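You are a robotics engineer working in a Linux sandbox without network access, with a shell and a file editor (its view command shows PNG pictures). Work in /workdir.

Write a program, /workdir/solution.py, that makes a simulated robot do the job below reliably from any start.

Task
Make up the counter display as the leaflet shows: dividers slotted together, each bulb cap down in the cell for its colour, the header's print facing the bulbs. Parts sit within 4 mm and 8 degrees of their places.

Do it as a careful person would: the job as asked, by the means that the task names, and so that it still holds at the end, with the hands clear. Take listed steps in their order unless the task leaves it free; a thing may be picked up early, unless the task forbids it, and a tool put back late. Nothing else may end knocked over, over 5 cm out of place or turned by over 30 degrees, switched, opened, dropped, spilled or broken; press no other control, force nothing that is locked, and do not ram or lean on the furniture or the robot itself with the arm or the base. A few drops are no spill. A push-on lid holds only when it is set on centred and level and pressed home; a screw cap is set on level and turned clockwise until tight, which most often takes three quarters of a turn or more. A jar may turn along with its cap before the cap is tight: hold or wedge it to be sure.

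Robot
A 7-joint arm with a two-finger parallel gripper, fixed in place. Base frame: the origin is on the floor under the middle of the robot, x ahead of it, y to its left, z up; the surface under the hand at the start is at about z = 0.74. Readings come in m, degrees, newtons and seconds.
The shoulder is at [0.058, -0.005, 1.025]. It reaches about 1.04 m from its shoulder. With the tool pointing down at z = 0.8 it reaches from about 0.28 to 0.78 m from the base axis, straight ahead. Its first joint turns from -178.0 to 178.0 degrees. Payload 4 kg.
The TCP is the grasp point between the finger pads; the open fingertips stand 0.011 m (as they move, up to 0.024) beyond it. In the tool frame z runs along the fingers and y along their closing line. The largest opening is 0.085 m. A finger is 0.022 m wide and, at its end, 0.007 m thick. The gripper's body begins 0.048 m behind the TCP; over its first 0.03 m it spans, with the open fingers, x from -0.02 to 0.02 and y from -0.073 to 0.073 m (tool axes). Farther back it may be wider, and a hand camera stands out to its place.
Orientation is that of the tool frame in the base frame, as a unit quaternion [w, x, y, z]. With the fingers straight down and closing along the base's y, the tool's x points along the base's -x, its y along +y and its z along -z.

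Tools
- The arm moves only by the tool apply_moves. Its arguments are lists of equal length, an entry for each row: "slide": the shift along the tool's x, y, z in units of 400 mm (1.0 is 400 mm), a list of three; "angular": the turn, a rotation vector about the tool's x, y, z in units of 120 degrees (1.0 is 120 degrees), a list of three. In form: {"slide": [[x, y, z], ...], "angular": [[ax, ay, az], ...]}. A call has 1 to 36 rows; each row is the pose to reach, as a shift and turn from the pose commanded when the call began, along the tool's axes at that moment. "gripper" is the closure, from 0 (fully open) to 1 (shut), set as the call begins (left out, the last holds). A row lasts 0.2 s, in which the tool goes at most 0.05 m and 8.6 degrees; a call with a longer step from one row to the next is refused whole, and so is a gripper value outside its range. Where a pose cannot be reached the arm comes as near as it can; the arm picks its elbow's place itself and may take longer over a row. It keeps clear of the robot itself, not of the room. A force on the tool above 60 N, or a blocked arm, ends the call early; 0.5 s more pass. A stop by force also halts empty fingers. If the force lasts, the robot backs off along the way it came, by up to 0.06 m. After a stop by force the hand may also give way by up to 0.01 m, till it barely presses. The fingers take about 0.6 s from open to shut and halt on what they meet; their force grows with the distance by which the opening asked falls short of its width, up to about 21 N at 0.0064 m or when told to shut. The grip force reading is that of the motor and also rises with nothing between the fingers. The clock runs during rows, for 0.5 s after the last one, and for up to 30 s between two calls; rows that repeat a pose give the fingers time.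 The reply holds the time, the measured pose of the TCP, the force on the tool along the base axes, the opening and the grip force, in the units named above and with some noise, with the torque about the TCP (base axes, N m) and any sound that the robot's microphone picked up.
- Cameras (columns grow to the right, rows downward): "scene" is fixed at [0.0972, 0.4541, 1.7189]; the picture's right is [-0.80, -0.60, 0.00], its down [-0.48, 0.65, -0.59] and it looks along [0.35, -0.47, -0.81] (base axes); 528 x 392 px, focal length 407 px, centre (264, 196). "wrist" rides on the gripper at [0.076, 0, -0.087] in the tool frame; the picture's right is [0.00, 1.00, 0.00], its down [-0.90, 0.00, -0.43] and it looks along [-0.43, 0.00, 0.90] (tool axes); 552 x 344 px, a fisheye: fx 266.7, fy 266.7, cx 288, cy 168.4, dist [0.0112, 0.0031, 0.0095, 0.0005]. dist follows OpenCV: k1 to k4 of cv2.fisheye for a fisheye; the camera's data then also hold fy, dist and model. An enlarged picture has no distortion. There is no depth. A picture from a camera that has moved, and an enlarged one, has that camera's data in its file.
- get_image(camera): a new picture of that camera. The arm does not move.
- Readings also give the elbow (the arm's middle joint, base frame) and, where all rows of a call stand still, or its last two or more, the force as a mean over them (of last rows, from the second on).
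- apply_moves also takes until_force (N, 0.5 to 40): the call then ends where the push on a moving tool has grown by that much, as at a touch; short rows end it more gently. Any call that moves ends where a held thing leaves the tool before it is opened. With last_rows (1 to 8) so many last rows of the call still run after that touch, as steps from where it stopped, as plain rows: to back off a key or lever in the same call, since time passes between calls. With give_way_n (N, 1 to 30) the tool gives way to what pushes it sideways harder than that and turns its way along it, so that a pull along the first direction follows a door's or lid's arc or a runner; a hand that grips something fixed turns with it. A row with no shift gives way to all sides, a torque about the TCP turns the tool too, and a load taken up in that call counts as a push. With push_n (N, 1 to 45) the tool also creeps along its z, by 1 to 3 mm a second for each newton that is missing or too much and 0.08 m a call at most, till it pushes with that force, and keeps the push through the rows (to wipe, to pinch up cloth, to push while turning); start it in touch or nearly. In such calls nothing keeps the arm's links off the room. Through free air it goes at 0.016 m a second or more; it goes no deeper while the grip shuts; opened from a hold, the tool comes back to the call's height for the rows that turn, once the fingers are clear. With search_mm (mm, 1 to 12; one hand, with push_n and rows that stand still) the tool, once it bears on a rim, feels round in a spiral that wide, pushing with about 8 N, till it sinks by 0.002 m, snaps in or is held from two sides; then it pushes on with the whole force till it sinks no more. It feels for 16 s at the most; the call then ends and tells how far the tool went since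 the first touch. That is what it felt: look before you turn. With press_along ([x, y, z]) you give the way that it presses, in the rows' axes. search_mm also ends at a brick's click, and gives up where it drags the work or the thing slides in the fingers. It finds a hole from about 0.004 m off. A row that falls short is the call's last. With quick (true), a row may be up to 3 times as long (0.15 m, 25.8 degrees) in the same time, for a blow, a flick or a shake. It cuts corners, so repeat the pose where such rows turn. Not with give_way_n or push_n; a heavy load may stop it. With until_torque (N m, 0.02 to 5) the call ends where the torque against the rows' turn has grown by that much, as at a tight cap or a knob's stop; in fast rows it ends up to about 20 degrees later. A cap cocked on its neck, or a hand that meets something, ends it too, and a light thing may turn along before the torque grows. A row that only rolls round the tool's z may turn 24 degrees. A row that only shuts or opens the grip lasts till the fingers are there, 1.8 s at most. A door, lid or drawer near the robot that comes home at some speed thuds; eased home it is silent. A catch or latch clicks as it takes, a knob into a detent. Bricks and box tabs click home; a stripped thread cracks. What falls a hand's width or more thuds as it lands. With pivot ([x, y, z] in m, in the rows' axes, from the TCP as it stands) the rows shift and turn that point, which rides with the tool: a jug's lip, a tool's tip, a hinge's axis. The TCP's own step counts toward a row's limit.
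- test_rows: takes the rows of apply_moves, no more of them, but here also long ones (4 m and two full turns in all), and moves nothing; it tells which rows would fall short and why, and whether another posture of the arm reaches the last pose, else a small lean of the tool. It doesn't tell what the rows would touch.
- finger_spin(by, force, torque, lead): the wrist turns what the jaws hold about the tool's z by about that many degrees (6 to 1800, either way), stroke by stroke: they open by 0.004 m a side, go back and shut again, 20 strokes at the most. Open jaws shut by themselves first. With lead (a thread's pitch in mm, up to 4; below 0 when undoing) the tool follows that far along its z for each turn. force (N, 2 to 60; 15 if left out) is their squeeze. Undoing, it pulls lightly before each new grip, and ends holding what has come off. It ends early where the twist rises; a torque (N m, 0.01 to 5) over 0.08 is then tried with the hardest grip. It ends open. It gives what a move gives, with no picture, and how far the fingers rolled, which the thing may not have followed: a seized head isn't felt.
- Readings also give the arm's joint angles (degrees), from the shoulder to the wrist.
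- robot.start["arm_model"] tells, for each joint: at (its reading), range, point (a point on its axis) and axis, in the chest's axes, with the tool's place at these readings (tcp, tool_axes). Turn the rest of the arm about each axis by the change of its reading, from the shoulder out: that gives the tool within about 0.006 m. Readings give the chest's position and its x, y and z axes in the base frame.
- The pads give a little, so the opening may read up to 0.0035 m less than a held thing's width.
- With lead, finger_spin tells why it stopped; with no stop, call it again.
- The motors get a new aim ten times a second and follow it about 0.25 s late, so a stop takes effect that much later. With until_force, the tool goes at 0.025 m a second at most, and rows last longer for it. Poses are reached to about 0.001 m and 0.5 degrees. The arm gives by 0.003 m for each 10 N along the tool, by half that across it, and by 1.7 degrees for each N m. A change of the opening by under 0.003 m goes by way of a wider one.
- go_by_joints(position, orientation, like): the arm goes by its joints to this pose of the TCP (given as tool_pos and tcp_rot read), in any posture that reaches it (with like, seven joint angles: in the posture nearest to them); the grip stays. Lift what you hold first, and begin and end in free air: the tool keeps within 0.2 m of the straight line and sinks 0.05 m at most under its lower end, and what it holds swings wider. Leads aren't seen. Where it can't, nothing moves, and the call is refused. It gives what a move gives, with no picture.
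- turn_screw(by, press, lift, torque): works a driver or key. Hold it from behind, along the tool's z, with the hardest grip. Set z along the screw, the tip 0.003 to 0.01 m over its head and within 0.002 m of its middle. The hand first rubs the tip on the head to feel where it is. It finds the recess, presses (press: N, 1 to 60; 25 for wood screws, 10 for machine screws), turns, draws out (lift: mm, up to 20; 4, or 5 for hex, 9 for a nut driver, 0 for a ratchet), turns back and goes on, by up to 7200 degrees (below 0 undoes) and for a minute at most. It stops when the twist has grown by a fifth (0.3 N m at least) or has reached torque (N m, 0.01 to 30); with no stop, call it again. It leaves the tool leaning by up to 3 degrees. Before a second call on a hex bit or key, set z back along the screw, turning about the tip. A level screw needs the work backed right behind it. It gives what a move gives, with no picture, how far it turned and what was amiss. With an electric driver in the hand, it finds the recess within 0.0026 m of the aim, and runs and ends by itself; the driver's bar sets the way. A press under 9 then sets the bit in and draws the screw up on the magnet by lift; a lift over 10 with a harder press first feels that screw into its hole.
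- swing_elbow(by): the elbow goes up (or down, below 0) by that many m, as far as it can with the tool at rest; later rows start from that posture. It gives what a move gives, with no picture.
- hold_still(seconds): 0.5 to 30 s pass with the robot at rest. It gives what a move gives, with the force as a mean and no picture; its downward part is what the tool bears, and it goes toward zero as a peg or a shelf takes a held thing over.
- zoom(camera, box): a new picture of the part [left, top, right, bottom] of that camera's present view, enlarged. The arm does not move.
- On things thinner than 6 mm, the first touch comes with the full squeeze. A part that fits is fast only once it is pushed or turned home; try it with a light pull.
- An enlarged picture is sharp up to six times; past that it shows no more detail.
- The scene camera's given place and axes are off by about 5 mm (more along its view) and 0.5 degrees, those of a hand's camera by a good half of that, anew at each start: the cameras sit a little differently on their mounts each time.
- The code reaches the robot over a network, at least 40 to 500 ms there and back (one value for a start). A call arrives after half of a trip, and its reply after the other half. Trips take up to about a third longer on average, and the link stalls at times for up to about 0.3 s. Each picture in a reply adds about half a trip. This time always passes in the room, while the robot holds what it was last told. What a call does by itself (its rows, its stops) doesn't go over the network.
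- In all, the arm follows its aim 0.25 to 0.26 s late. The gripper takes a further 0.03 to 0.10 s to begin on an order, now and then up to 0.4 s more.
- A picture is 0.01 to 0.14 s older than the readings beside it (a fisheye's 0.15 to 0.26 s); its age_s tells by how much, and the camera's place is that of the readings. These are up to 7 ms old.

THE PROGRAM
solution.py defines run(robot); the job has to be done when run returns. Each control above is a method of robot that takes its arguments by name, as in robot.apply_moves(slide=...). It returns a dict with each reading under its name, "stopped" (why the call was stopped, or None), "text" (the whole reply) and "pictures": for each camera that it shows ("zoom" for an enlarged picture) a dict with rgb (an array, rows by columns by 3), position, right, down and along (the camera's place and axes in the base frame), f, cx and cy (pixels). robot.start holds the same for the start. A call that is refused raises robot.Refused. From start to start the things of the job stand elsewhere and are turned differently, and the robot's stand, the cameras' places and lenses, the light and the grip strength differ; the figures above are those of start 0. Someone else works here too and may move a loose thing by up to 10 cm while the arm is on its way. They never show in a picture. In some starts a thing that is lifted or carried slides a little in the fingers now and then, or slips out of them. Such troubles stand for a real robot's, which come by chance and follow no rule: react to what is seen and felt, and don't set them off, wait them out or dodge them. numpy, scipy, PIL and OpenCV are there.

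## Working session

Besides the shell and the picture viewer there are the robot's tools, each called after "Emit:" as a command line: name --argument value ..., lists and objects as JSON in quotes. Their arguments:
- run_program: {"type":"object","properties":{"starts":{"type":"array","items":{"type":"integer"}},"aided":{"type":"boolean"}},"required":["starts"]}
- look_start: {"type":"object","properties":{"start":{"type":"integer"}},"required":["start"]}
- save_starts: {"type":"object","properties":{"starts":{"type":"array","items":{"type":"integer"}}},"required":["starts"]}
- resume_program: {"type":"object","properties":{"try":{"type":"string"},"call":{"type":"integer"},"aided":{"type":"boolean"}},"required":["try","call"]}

Start 0 reads:
clock: 0.0
tool_pos: [0.4668, -0.2783, 1.0248]
tcp_rot: [0.0, 0.0, 1.0, 0.0]
force: [-0.3, 0.1, 0.1]
torque: [-0.03, 0.01, 0.03]
gripper_width: 0.0851
grip_force: 0.0
joint angles: [-17.2, 27.3, 28.2, 77.1, -12.8, 78.7, -134.8]
elbow: [0.2446, -0.0641, 1.3959]
chest position: [0.0001, 0.0001, 1.0249]
chest axes: [[1.0, -0.0002, 0.0], [0.0002, 1.0, 0.0], [0.0, 0.0, 1.0]]
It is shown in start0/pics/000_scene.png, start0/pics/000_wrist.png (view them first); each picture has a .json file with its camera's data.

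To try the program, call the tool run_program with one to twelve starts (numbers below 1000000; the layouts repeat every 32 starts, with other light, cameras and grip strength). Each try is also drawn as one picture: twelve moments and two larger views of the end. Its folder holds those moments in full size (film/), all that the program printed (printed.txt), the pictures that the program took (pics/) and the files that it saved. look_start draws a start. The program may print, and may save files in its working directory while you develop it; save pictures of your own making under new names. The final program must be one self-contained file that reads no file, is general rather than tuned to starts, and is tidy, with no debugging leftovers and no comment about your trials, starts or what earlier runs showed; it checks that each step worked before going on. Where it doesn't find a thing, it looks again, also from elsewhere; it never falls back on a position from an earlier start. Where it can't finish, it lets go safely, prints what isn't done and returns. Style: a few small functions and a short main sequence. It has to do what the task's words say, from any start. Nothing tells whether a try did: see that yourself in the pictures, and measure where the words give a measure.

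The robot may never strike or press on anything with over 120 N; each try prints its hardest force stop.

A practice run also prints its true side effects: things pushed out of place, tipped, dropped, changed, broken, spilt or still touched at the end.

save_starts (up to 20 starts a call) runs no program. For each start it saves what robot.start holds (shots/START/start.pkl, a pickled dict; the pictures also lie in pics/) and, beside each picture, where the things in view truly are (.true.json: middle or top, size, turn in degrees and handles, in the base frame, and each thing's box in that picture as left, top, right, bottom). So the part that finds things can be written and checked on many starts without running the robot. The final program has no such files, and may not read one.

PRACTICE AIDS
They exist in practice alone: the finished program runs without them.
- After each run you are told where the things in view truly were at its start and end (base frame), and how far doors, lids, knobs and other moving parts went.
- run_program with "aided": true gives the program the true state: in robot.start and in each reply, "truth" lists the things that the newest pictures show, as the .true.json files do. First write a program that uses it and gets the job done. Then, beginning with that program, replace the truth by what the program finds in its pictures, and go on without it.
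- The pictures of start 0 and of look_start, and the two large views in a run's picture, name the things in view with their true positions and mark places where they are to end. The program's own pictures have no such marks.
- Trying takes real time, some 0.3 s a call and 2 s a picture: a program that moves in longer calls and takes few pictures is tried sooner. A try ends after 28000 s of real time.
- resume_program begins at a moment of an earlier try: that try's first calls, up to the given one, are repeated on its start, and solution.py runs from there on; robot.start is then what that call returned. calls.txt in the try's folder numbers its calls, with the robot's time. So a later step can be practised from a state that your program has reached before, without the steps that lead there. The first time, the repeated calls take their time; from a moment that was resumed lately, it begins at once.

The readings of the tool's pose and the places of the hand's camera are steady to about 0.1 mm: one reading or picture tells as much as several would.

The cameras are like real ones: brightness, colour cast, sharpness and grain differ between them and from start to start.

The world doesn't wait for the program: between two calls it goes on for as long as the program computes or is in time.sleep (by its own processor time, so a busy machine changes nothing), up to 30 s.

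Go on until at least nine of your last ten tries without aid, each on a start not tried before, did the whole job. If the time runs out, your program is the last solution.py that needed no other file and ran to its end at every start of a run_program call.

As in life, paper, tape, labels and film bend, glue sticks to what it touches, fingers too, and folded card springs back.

```bash
cd /workdir && ls -laR . | head -50 && cat start0/pics/*.json && nproc && free -g && python3 -c "import cv2, scipy, numpy; print(cv2.__version__, scipy.__version__, numpy.__version__)"
```

```text
.:
total 16
drwxr-xr-x  4 agent agent 4096 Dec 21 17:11 .
drwxr-xr-x 22 root  root  4096 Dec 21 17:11 ..
drwxr-xr-x  2 agent agent 4096 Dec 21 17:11 pics
drwxr-xr-x  3 agent agent 4096 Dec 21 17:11 start0

./pics:
total 8
drwxr-xr-x 2 agent agent 4096 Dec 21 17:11 .
drwxr-xr-x 4 agent agent 4096 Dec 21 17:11 ..

./start0:
total 12
drwxr-xr-x 3 agent agent 4096 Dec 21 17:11 .
drwxr-xr-x 4 agent agent 4096 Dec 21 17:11 ..
drwxr-xr-x 2 agent agent 4096 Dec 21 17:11 pics

./start0/pics:
total 644
drwxr-xr-x 2 agent agent   4096 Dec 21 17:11 .
drwxr-xr-x 3 agent agent   4096 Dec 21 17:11 ..
-rw-r--r-- 1 agent agent    198 Jan  1  1970 000_scene.json
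-rw-r--r-- 1 agent agent 355275 Jan  1  1970 000_scene.png
-rw-r--r-- 1 agent agent    271 Jan  1  1970 000_wrist.json
-rw-r--r-- 1 agent agent 284968 Jan  1  1970 000_wrist.png
{"position": [0.0972, 0.4541, 1.7189], "right": [-0.8011, -0.5985, 0.0], "down": [-0.4825, 0.6459, -0.5917], "along": [0.3541, -0.474, -0.8062], "f": 407.1, "cx": 264.0, "cy": 196.0, "age_s": 0.128}{"position": [0.3906, -0.2787, 1.1113], "right": [-0.0005, 1.0, -0.0012], "down": [0.9024, 0.0009, 0.431], "along": [0.431, -0.0009, -0.9024], "f": 266.7, "cx": 288.0, "cy": 168.4, "fy": 266.7, "dist": [0.0112, 0.0031, 0.0095, 0.0005], "model": "fisheye", "age_s": 0.162}2
               total        used        free      shared  buff/cache   available
Mem:               3           0           3           0           0           3
Swap:              0           0           0
4.12.0 1.16.1 2.3.5
```

View /workdir/start0/pics/000_scene.png

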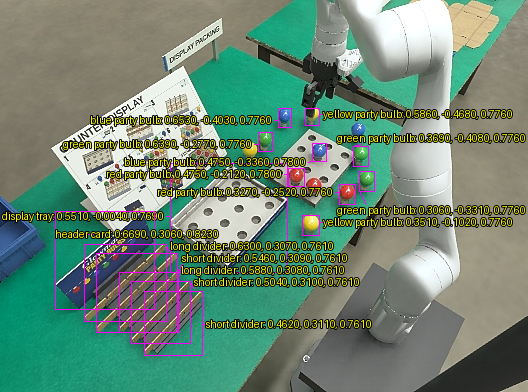

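View /workdir/start0/pics/000_wrist.png

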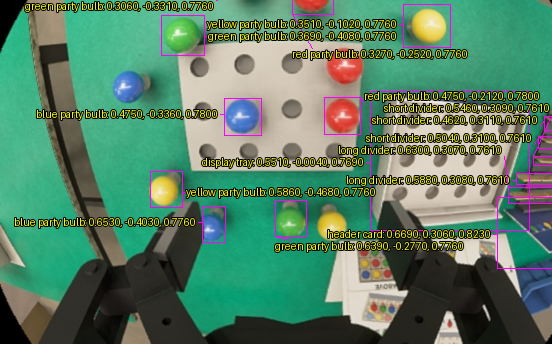

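Emit:
save_starts --starts '[0,1,2,3,4,5,6,7,8,9,10,11,12,13,14,15]'

```text
shots/0: start.pkl, pics/000_scene.true.json, pics/000_wrist.true.json
shots/1: start.pkl, pics/000_scene.true.json, pics/000_wrist.true.json
shots/2: start.pkl, pics/000_scene.true.json, pics/000_wrist.true.json
shots/3: start.pkl, pics/000_scene.true.json, pics/000_wrist.true.json
shots/4: start.pkl, pics/000_scene.true.json, pics/000_wrist.true.json
shots/5: start.pkl, pics/000_scene.true.json, pics/000_wrist.true.json
shots/6: start.pkl, pics/000_scene.true.json, pics/000_wrist.true.json
shots/7: start.pkl, pics/000_scene.true.json, pics/000_wrist.true.json
shots/8: start.pkl, pics/000_scene.true.json, pics/000_wrist.true.json
shots/9: start.pkl, pics/000_scene.true.json, pics/000_wrist.true.json
shots/10: start.pkl, pics/000_scene.true.json, pics/000_wrist.true.json
shots/11: start.pkl, pics/000_scene.true.json, pics/000_wrist.true.json
shots/12: start.pkl, pics/000_scene.true.json, pics/000_wrist.true.json
shots/13: start.pkl, pics/000_scene.true.json, pics/000_wrist.true.json
shots/14: start.pkl, pics/000_scene.true.json, pics/000_wrist.true.json
shots/15: start.pkl, pics/000_scene.true.json, pics/000_wrist.true.json
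```

```bash
cd /workdir && ls -la shots/0 shots/0/pics && cat shots/0/pics/000_scene.true.json && echo && python3 -c "
import pickle
s=pickle.load(open('shots/0/start.pkl','rb'))
for k,v in s.items():
    if k=='pictures':
        for c,p in v.items(): print(c,{a:(b if a!='rgb' else b.shape) for a,b in p.items()})
    else: print(k,repr(v))
"
```

```text
shots/0:
total 1180
drwxr-xr-x  3 agent agent    4096 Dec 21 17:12 .
drwxr-xr-x 18 agent agent    4096 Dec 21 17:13 ..
drwxr-xr-x  2 agent agent    4096 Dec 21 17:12 pics
-rw-r--r--  1 agent agent 1193395 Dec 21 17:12 start.pkl

shots/0/pics:
total 624
drwxr-xr-x 2 agent agent   4096 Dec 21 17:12 .
drwxr-xr-x 3 agent agent   4096 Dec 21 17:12 ..
-rw-r--r-- 1 agent agent    198 Jan  1  1970 000_scene.json
-rw-r--r-- 1 agent agent 346928 Jan  1  1970 000_scene.png
-rw-r--r-- 1 agent agent   2838 Jan  1  1970 000_scene.true.json
-rw-r--r-- 1 agent agent    271 Jan  1  1970 000_wrist.json
-rw-r--r-- 1 agent agent 263345 Jan  1  1970 000_wrist.png
-rw-r--r-- 1 agent agent   2831 Jan  1  1970 000_wrist.true.json
{"time_s": 0.0, "things": [{"name": "display tray", "centre": [0.551, -0.004, 0.769], "size": [0.262, 0.201, 0.058], "yaw": -90.0, "tilt": 0, "foot_top_z": [0.74, 0.798], "box": [170, 163, 287, 272]}, {"name": "long divider", "centre": [0.588, 0.308, 0.761], "size": [0.254, 0.003, 0.026], "yaw": -91.0, "tilt": 0, "foot_top_z": [0.748, 0.774], "box": [96, 253, 177, 332]}, {"name": "long divider", "centre": [0.63, 0.307, 0.761], "size": [0.254, 0.003, 0.026], "yaw": -91.0, "tilt": 0, "foot_top_z": [0.748, 0.774], "box": [84, 244, 166, 321]}, {"name": "short divider", "centre": [0.462, 0.311, 0.761], "size": [0.184, 0.003, 0.026], "yaw": -91.0, "tilt": 0, "foot_top_z": [0.748, 0.774], "box": [144, 291, 202, 355]}, {"name":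 "short divider", "centre": [0.504, 0.31, 0.761], "size": [0.184, 0.003, 0.026], "yaw": -91.0, "tilt": 0, "foot_top_z": [0.748, 0.774], "box": [131, 281, 190, 343]}, {"name": "short divider", "centre": [0.546, 0.309, 0.761], "size": [0.184, 0.003, 0.026], "yaw": -91.0, "tilt": 0, "foot_top_z": [0.748, 0.774], "box": [119, 272, 178, 332]}, {"name": "header card", "centre": [0.669, 0.306, 0.823], "size": [0.244, 0.002, 0.15], "yaw": -91.0, "tilt": 2, "foot_top_z": [0.748, 0.898], "box": [55, 211, 154, 309]}, {"name": "yellow party bulb", "centre": [0.586, -0.468, 0.776], "size": [0.045, 0.045, 0.073], "yaw": -158.0, "tilt": 0, "foot_top_z": [0.74, 0.812], "box": [305, 108, 319, 125]}, {"name": "blue party bulb", "centre": [0.653, -0.403, 0.776], "size": [0.045, 0.045, 0.073], "yaw": -90.0, "tilt": 0, "foot_top_z": [0.74, 0.812], "box": [278, 108, 291, 127]}, {"name": "green party bulb", "centre": [0.306, -0.331, 0.776], "size": [0.045, 0.045, 0.073], "yaw": -177.0, "tilt": 0, "foot_top_z": [0.74, 0.812], "box": [359, 171, 374, 191]}, {"name": "red party bulb", "centre": [0.327, -0.252, 0.776], "size": [0.045, 0.045, 0.073], "yaw": -65.0, "tilt": 0, "foot_top_z": [0.74, 0.812], "box": [339, 184, 355, 204]}, {"name": "blue party bulb", "centre": [0.475, -0.336, 0.78], "size": [0.045, 0.045, 0.073], "yaw": -90.0, "tilt": 0, "foot_top_z": [0.744, 0.816], "box": [312, 143, 326, 161]}, {"name": "green party bulb", "centre": [0.369, -0.408, 0.776], "size": [0.045, 0.045, 0.073], "yaw": 4.0, "tilt": 0, "foot_top_z": [0.74, 0.812], "box": [353, 146, 368, 166]}, {"name": "red party bulb", "centre": [0.475, -0.212, 0.78], "size": [0.045, 0.045, 0.073], "yaw": -90.0, "tilt": 0, "foot_top_z": [0.744, 0.816], "box": [288, 168, 304, 186]}, {"name": "yellow party bulb", "centre": [0.351,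 -0.102, 0.776], "size": [0.045, 0.045, 0.073], "yaw": 152.0, "tilt": 0, "foot_top_z": [0.74, 0.812], "box": [302, 215, 319, 235]}, {"name": "green party bulb", "centre": [0.639, -0.277, 0.776], "size": [0.045, 0.045, 0.073], "yaw": 79.0, "tilt": 0, "foot_top_z": [0.74, 0.812], "box": [258, 132, 272, 151]}]}
stopped None
text 'clock: 0.0\ntool_pos: [0.4668, -0.2783, 1.0248]\ntcp_rot: [0.0, 0.0, 1.0, 0.0]\nforce: [-0.3, 0.1, 0.1]\ntorque: [-0.03, 0.01, 0.03]\ngripper_width: 0.0851\ngrip_force: 0.0\njoint angles: [-17.2, 27.3, 28.2, 77.1, -12.8, 78.7, -134.8]\nelbow: [0.2446, -0.0641, 1.3959]\nchest position: [0.0001, 0.0001, 1.0249]\nchest axes: [[1.0, -0.0002, 0.0], [0.0002, 1.0, 0.0], [0.0, 0.0, 1.0]]'
clock 0.0
tool_pos [0.4668, -0.2783, 1.0248]
tcp_rot [0.0, 0.0, 1.0, 0.0]
force [-0.3, 0.1, 0.1]
torque [-0.03, 0.01, 0.03]
gripper_width 0.0851
grip_force 0.0
joint angles [-17.2, 27.3, 28.2, 77.1, -12.8, 78.7, -134.8]
elbow [0.2446, -0.0641, 1.3959]
chest position [0.0001, 0.0001, 1.0249]
chest axes [[1.0, -0.0002, 0.0], [0.0002, 1.0, 0.0], [0.0, 0.0, 1.0]]
scene {'position': array([0.0972, 0.4541, 1.7189]), 'right': array([-0.8011, -0.5985,  0.    ]), 'down': array([-0.4825,  0.6459, -0.5917]), 'along': array([ 0.3541, -0.474 , -0.8062]), 'f': 407.1, 'cx': 264.0, 'cy': 196.0, 'age_s': 0.128, 'rgb': (392, 528, 3)}
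wrist {'position': array([ 0.3906, -0.2787,  1.1113]), 'right': array([-5.0e-04,  1.0e+00, -1.2e-03]), 'down': array([9.024e-01, 9.000e-04, 4.310e-01]), 'along': array([ 4.310e-01, -9.000e-04, -9.024e-01]), 'f': 266.7, 'cx': 288.0, 'cy': 168.4, 'fy': 266.7, 'dist': array([0.0112, 0.0031, 0.0095, 0.0005]), 'model': 'fisheye', 'age_s': 0.162, 'rgb': (344, 552, 3)}
arm_model {'at': [-17.21, 27.32, 28.22, 77.09, -12.79, 78.65, -134.75], 'range': [[-175.0, 175.0], [-126.0, 126.0], [-175.0, 175.0], [2.0, 145.0], [-175.0, 175.0], [-117.0, 117.0], [-175.0, 175.0]], 'point': [[0.06, 0.0, -0.1284], [0.0584, -0.0051, 0.0], [0.1487, -0.0398, 0.1869], [0.2452, -0.0638, 0.3724], [0.3933, -0.2044, 0.3303], [0.4666, -0.278, 0.3096], [0.4669, -0.278, 0.1421]], 'axis': [[0.0, 0.0, 1.0], [0.296, 0.9552, 0.0], [-0.4384, 0.1358, -0.8885], [0.662, 0.7174, -0.217], [-0.6905, 0.6964, 0.1957], [0.7101, 0.7041, 0.0001], [-0.0009, 0.0007, 1.0]], 'slides': [False, False, False, False, False, False, False], 'tcp': [0.467, -0.2781, 0.0001], 'tool_axes': [[-1.0, 0.0, -0.0009], [0.0, 1.0, -0.0007], [0.0009, -0.0007, -1.0]]}
```

Emit:
save_starts --starts '[16,17,18,19,20,21,22,23,24,25,26,27,28,29,30,31]'

```text
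shots/16: start.pkl, pics/000_scene.true.json, pics/000_wrist.true.json
shots/17: start.pkl, pics/000_scene.true.json, pics/000_wrist.true.json
shots/18: start.pkl, pics/000_scene.true.json, pics/000_wrist.true.json
shots/19: start.pkl, pics/000_scene.true.json, pics/000_wrist.true.json
shots/20: start.pkl, pics/000_scene.true.json, pics/000_wrist.true.json
shots/21: start.pkl, pics/000_scene.true.json, pics/000_wrist.true.json
shots/22: start.pkl, pics/000_scene.true.json, pics/000_wrist.true.json
shots/23: start.pkl, pics/000_scene.true.json, pics/000_wrist.true.json
shots/24: start.pkl, pics/000_scene.true.json, pics/000_wrist.true.json
shots/25: start.pkl, pics/000_scene.true.json, pics/000_wrist.true.json
shots/26: start.pkl, pics/000_scene.true.json, pics/000_wrist.true.json
shots/27: start.pkl, pics/000_scene.true.json, pics/000_wrist.true.json
shots/28: start.pkl, pics/000_scene.true.json, pics/000_wrist.true.json
shots/29: start.pkl, pics/000_scene.true.json, pics/000_wrist.true.json
shots/30: start.pkl, pics/000_scene.true.json, pics/000_wrist.true.json
shots/31: start.pkl, pics/000_scene.true.json, pics/000_wrist.true.json
```

```bash
cd /workdir && mkdir -p v && python3 -c "
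import cv2, numpy as np
for g in range(4):
    ims=[cv2.imread(f'shots/{g*8+i}/pics/000_scene.png') for i in range(8)]
    print([i.shape for i in ims])
    ims=[cv2.resize(i,(528,392)) for i in ims]
    for k,i in enumerate(ims): cv2.putText(i,str(g*8+k),(5,25),0,0.9,(0,0,255),2)
    ims.append(np.zeros_like(ims[0]))
    cv2.imwrite(f'v/m{g}.png',np.vstack([np.hstack(ims[r*3:r*3+3]) for r in range(3)]))
im=cv2.imread('shots/0/pics/000_scene.png'); cv2.imwrite('v/s0.png',cv2.resize(im,None,fx=3,fy=3,interpolation=cv2.INTER_CUBIC))
"
```

```text
[(392, 528, 3), (392, 528, 3), (392, 528, 3), (392, 528, 3), (392, 528, 3), (392, 528, 3), (392, 528, 3), (392, 528, 3)]
[(392, 528, 3), (392, 528, 3), (392, 528, 3), (392, 528, 3), (392, 528, 3), (392, 528, 3), (392, 528, 3), (392, 528, 3)]
[(392, 528, 3), (392, 528, 3), (392, 528, 3), (392, 528, 3), (392, 528, 3), (392, 528, 3), (392, 528, 3), (392, 528, 3)]
[(392, 528, 3), (392, 528, 3), (392, 528, 3), (392, 528, 3), (392, 528, 3), (392, 528, 3), (392, 528, 3), (392, 528, 3)]
```

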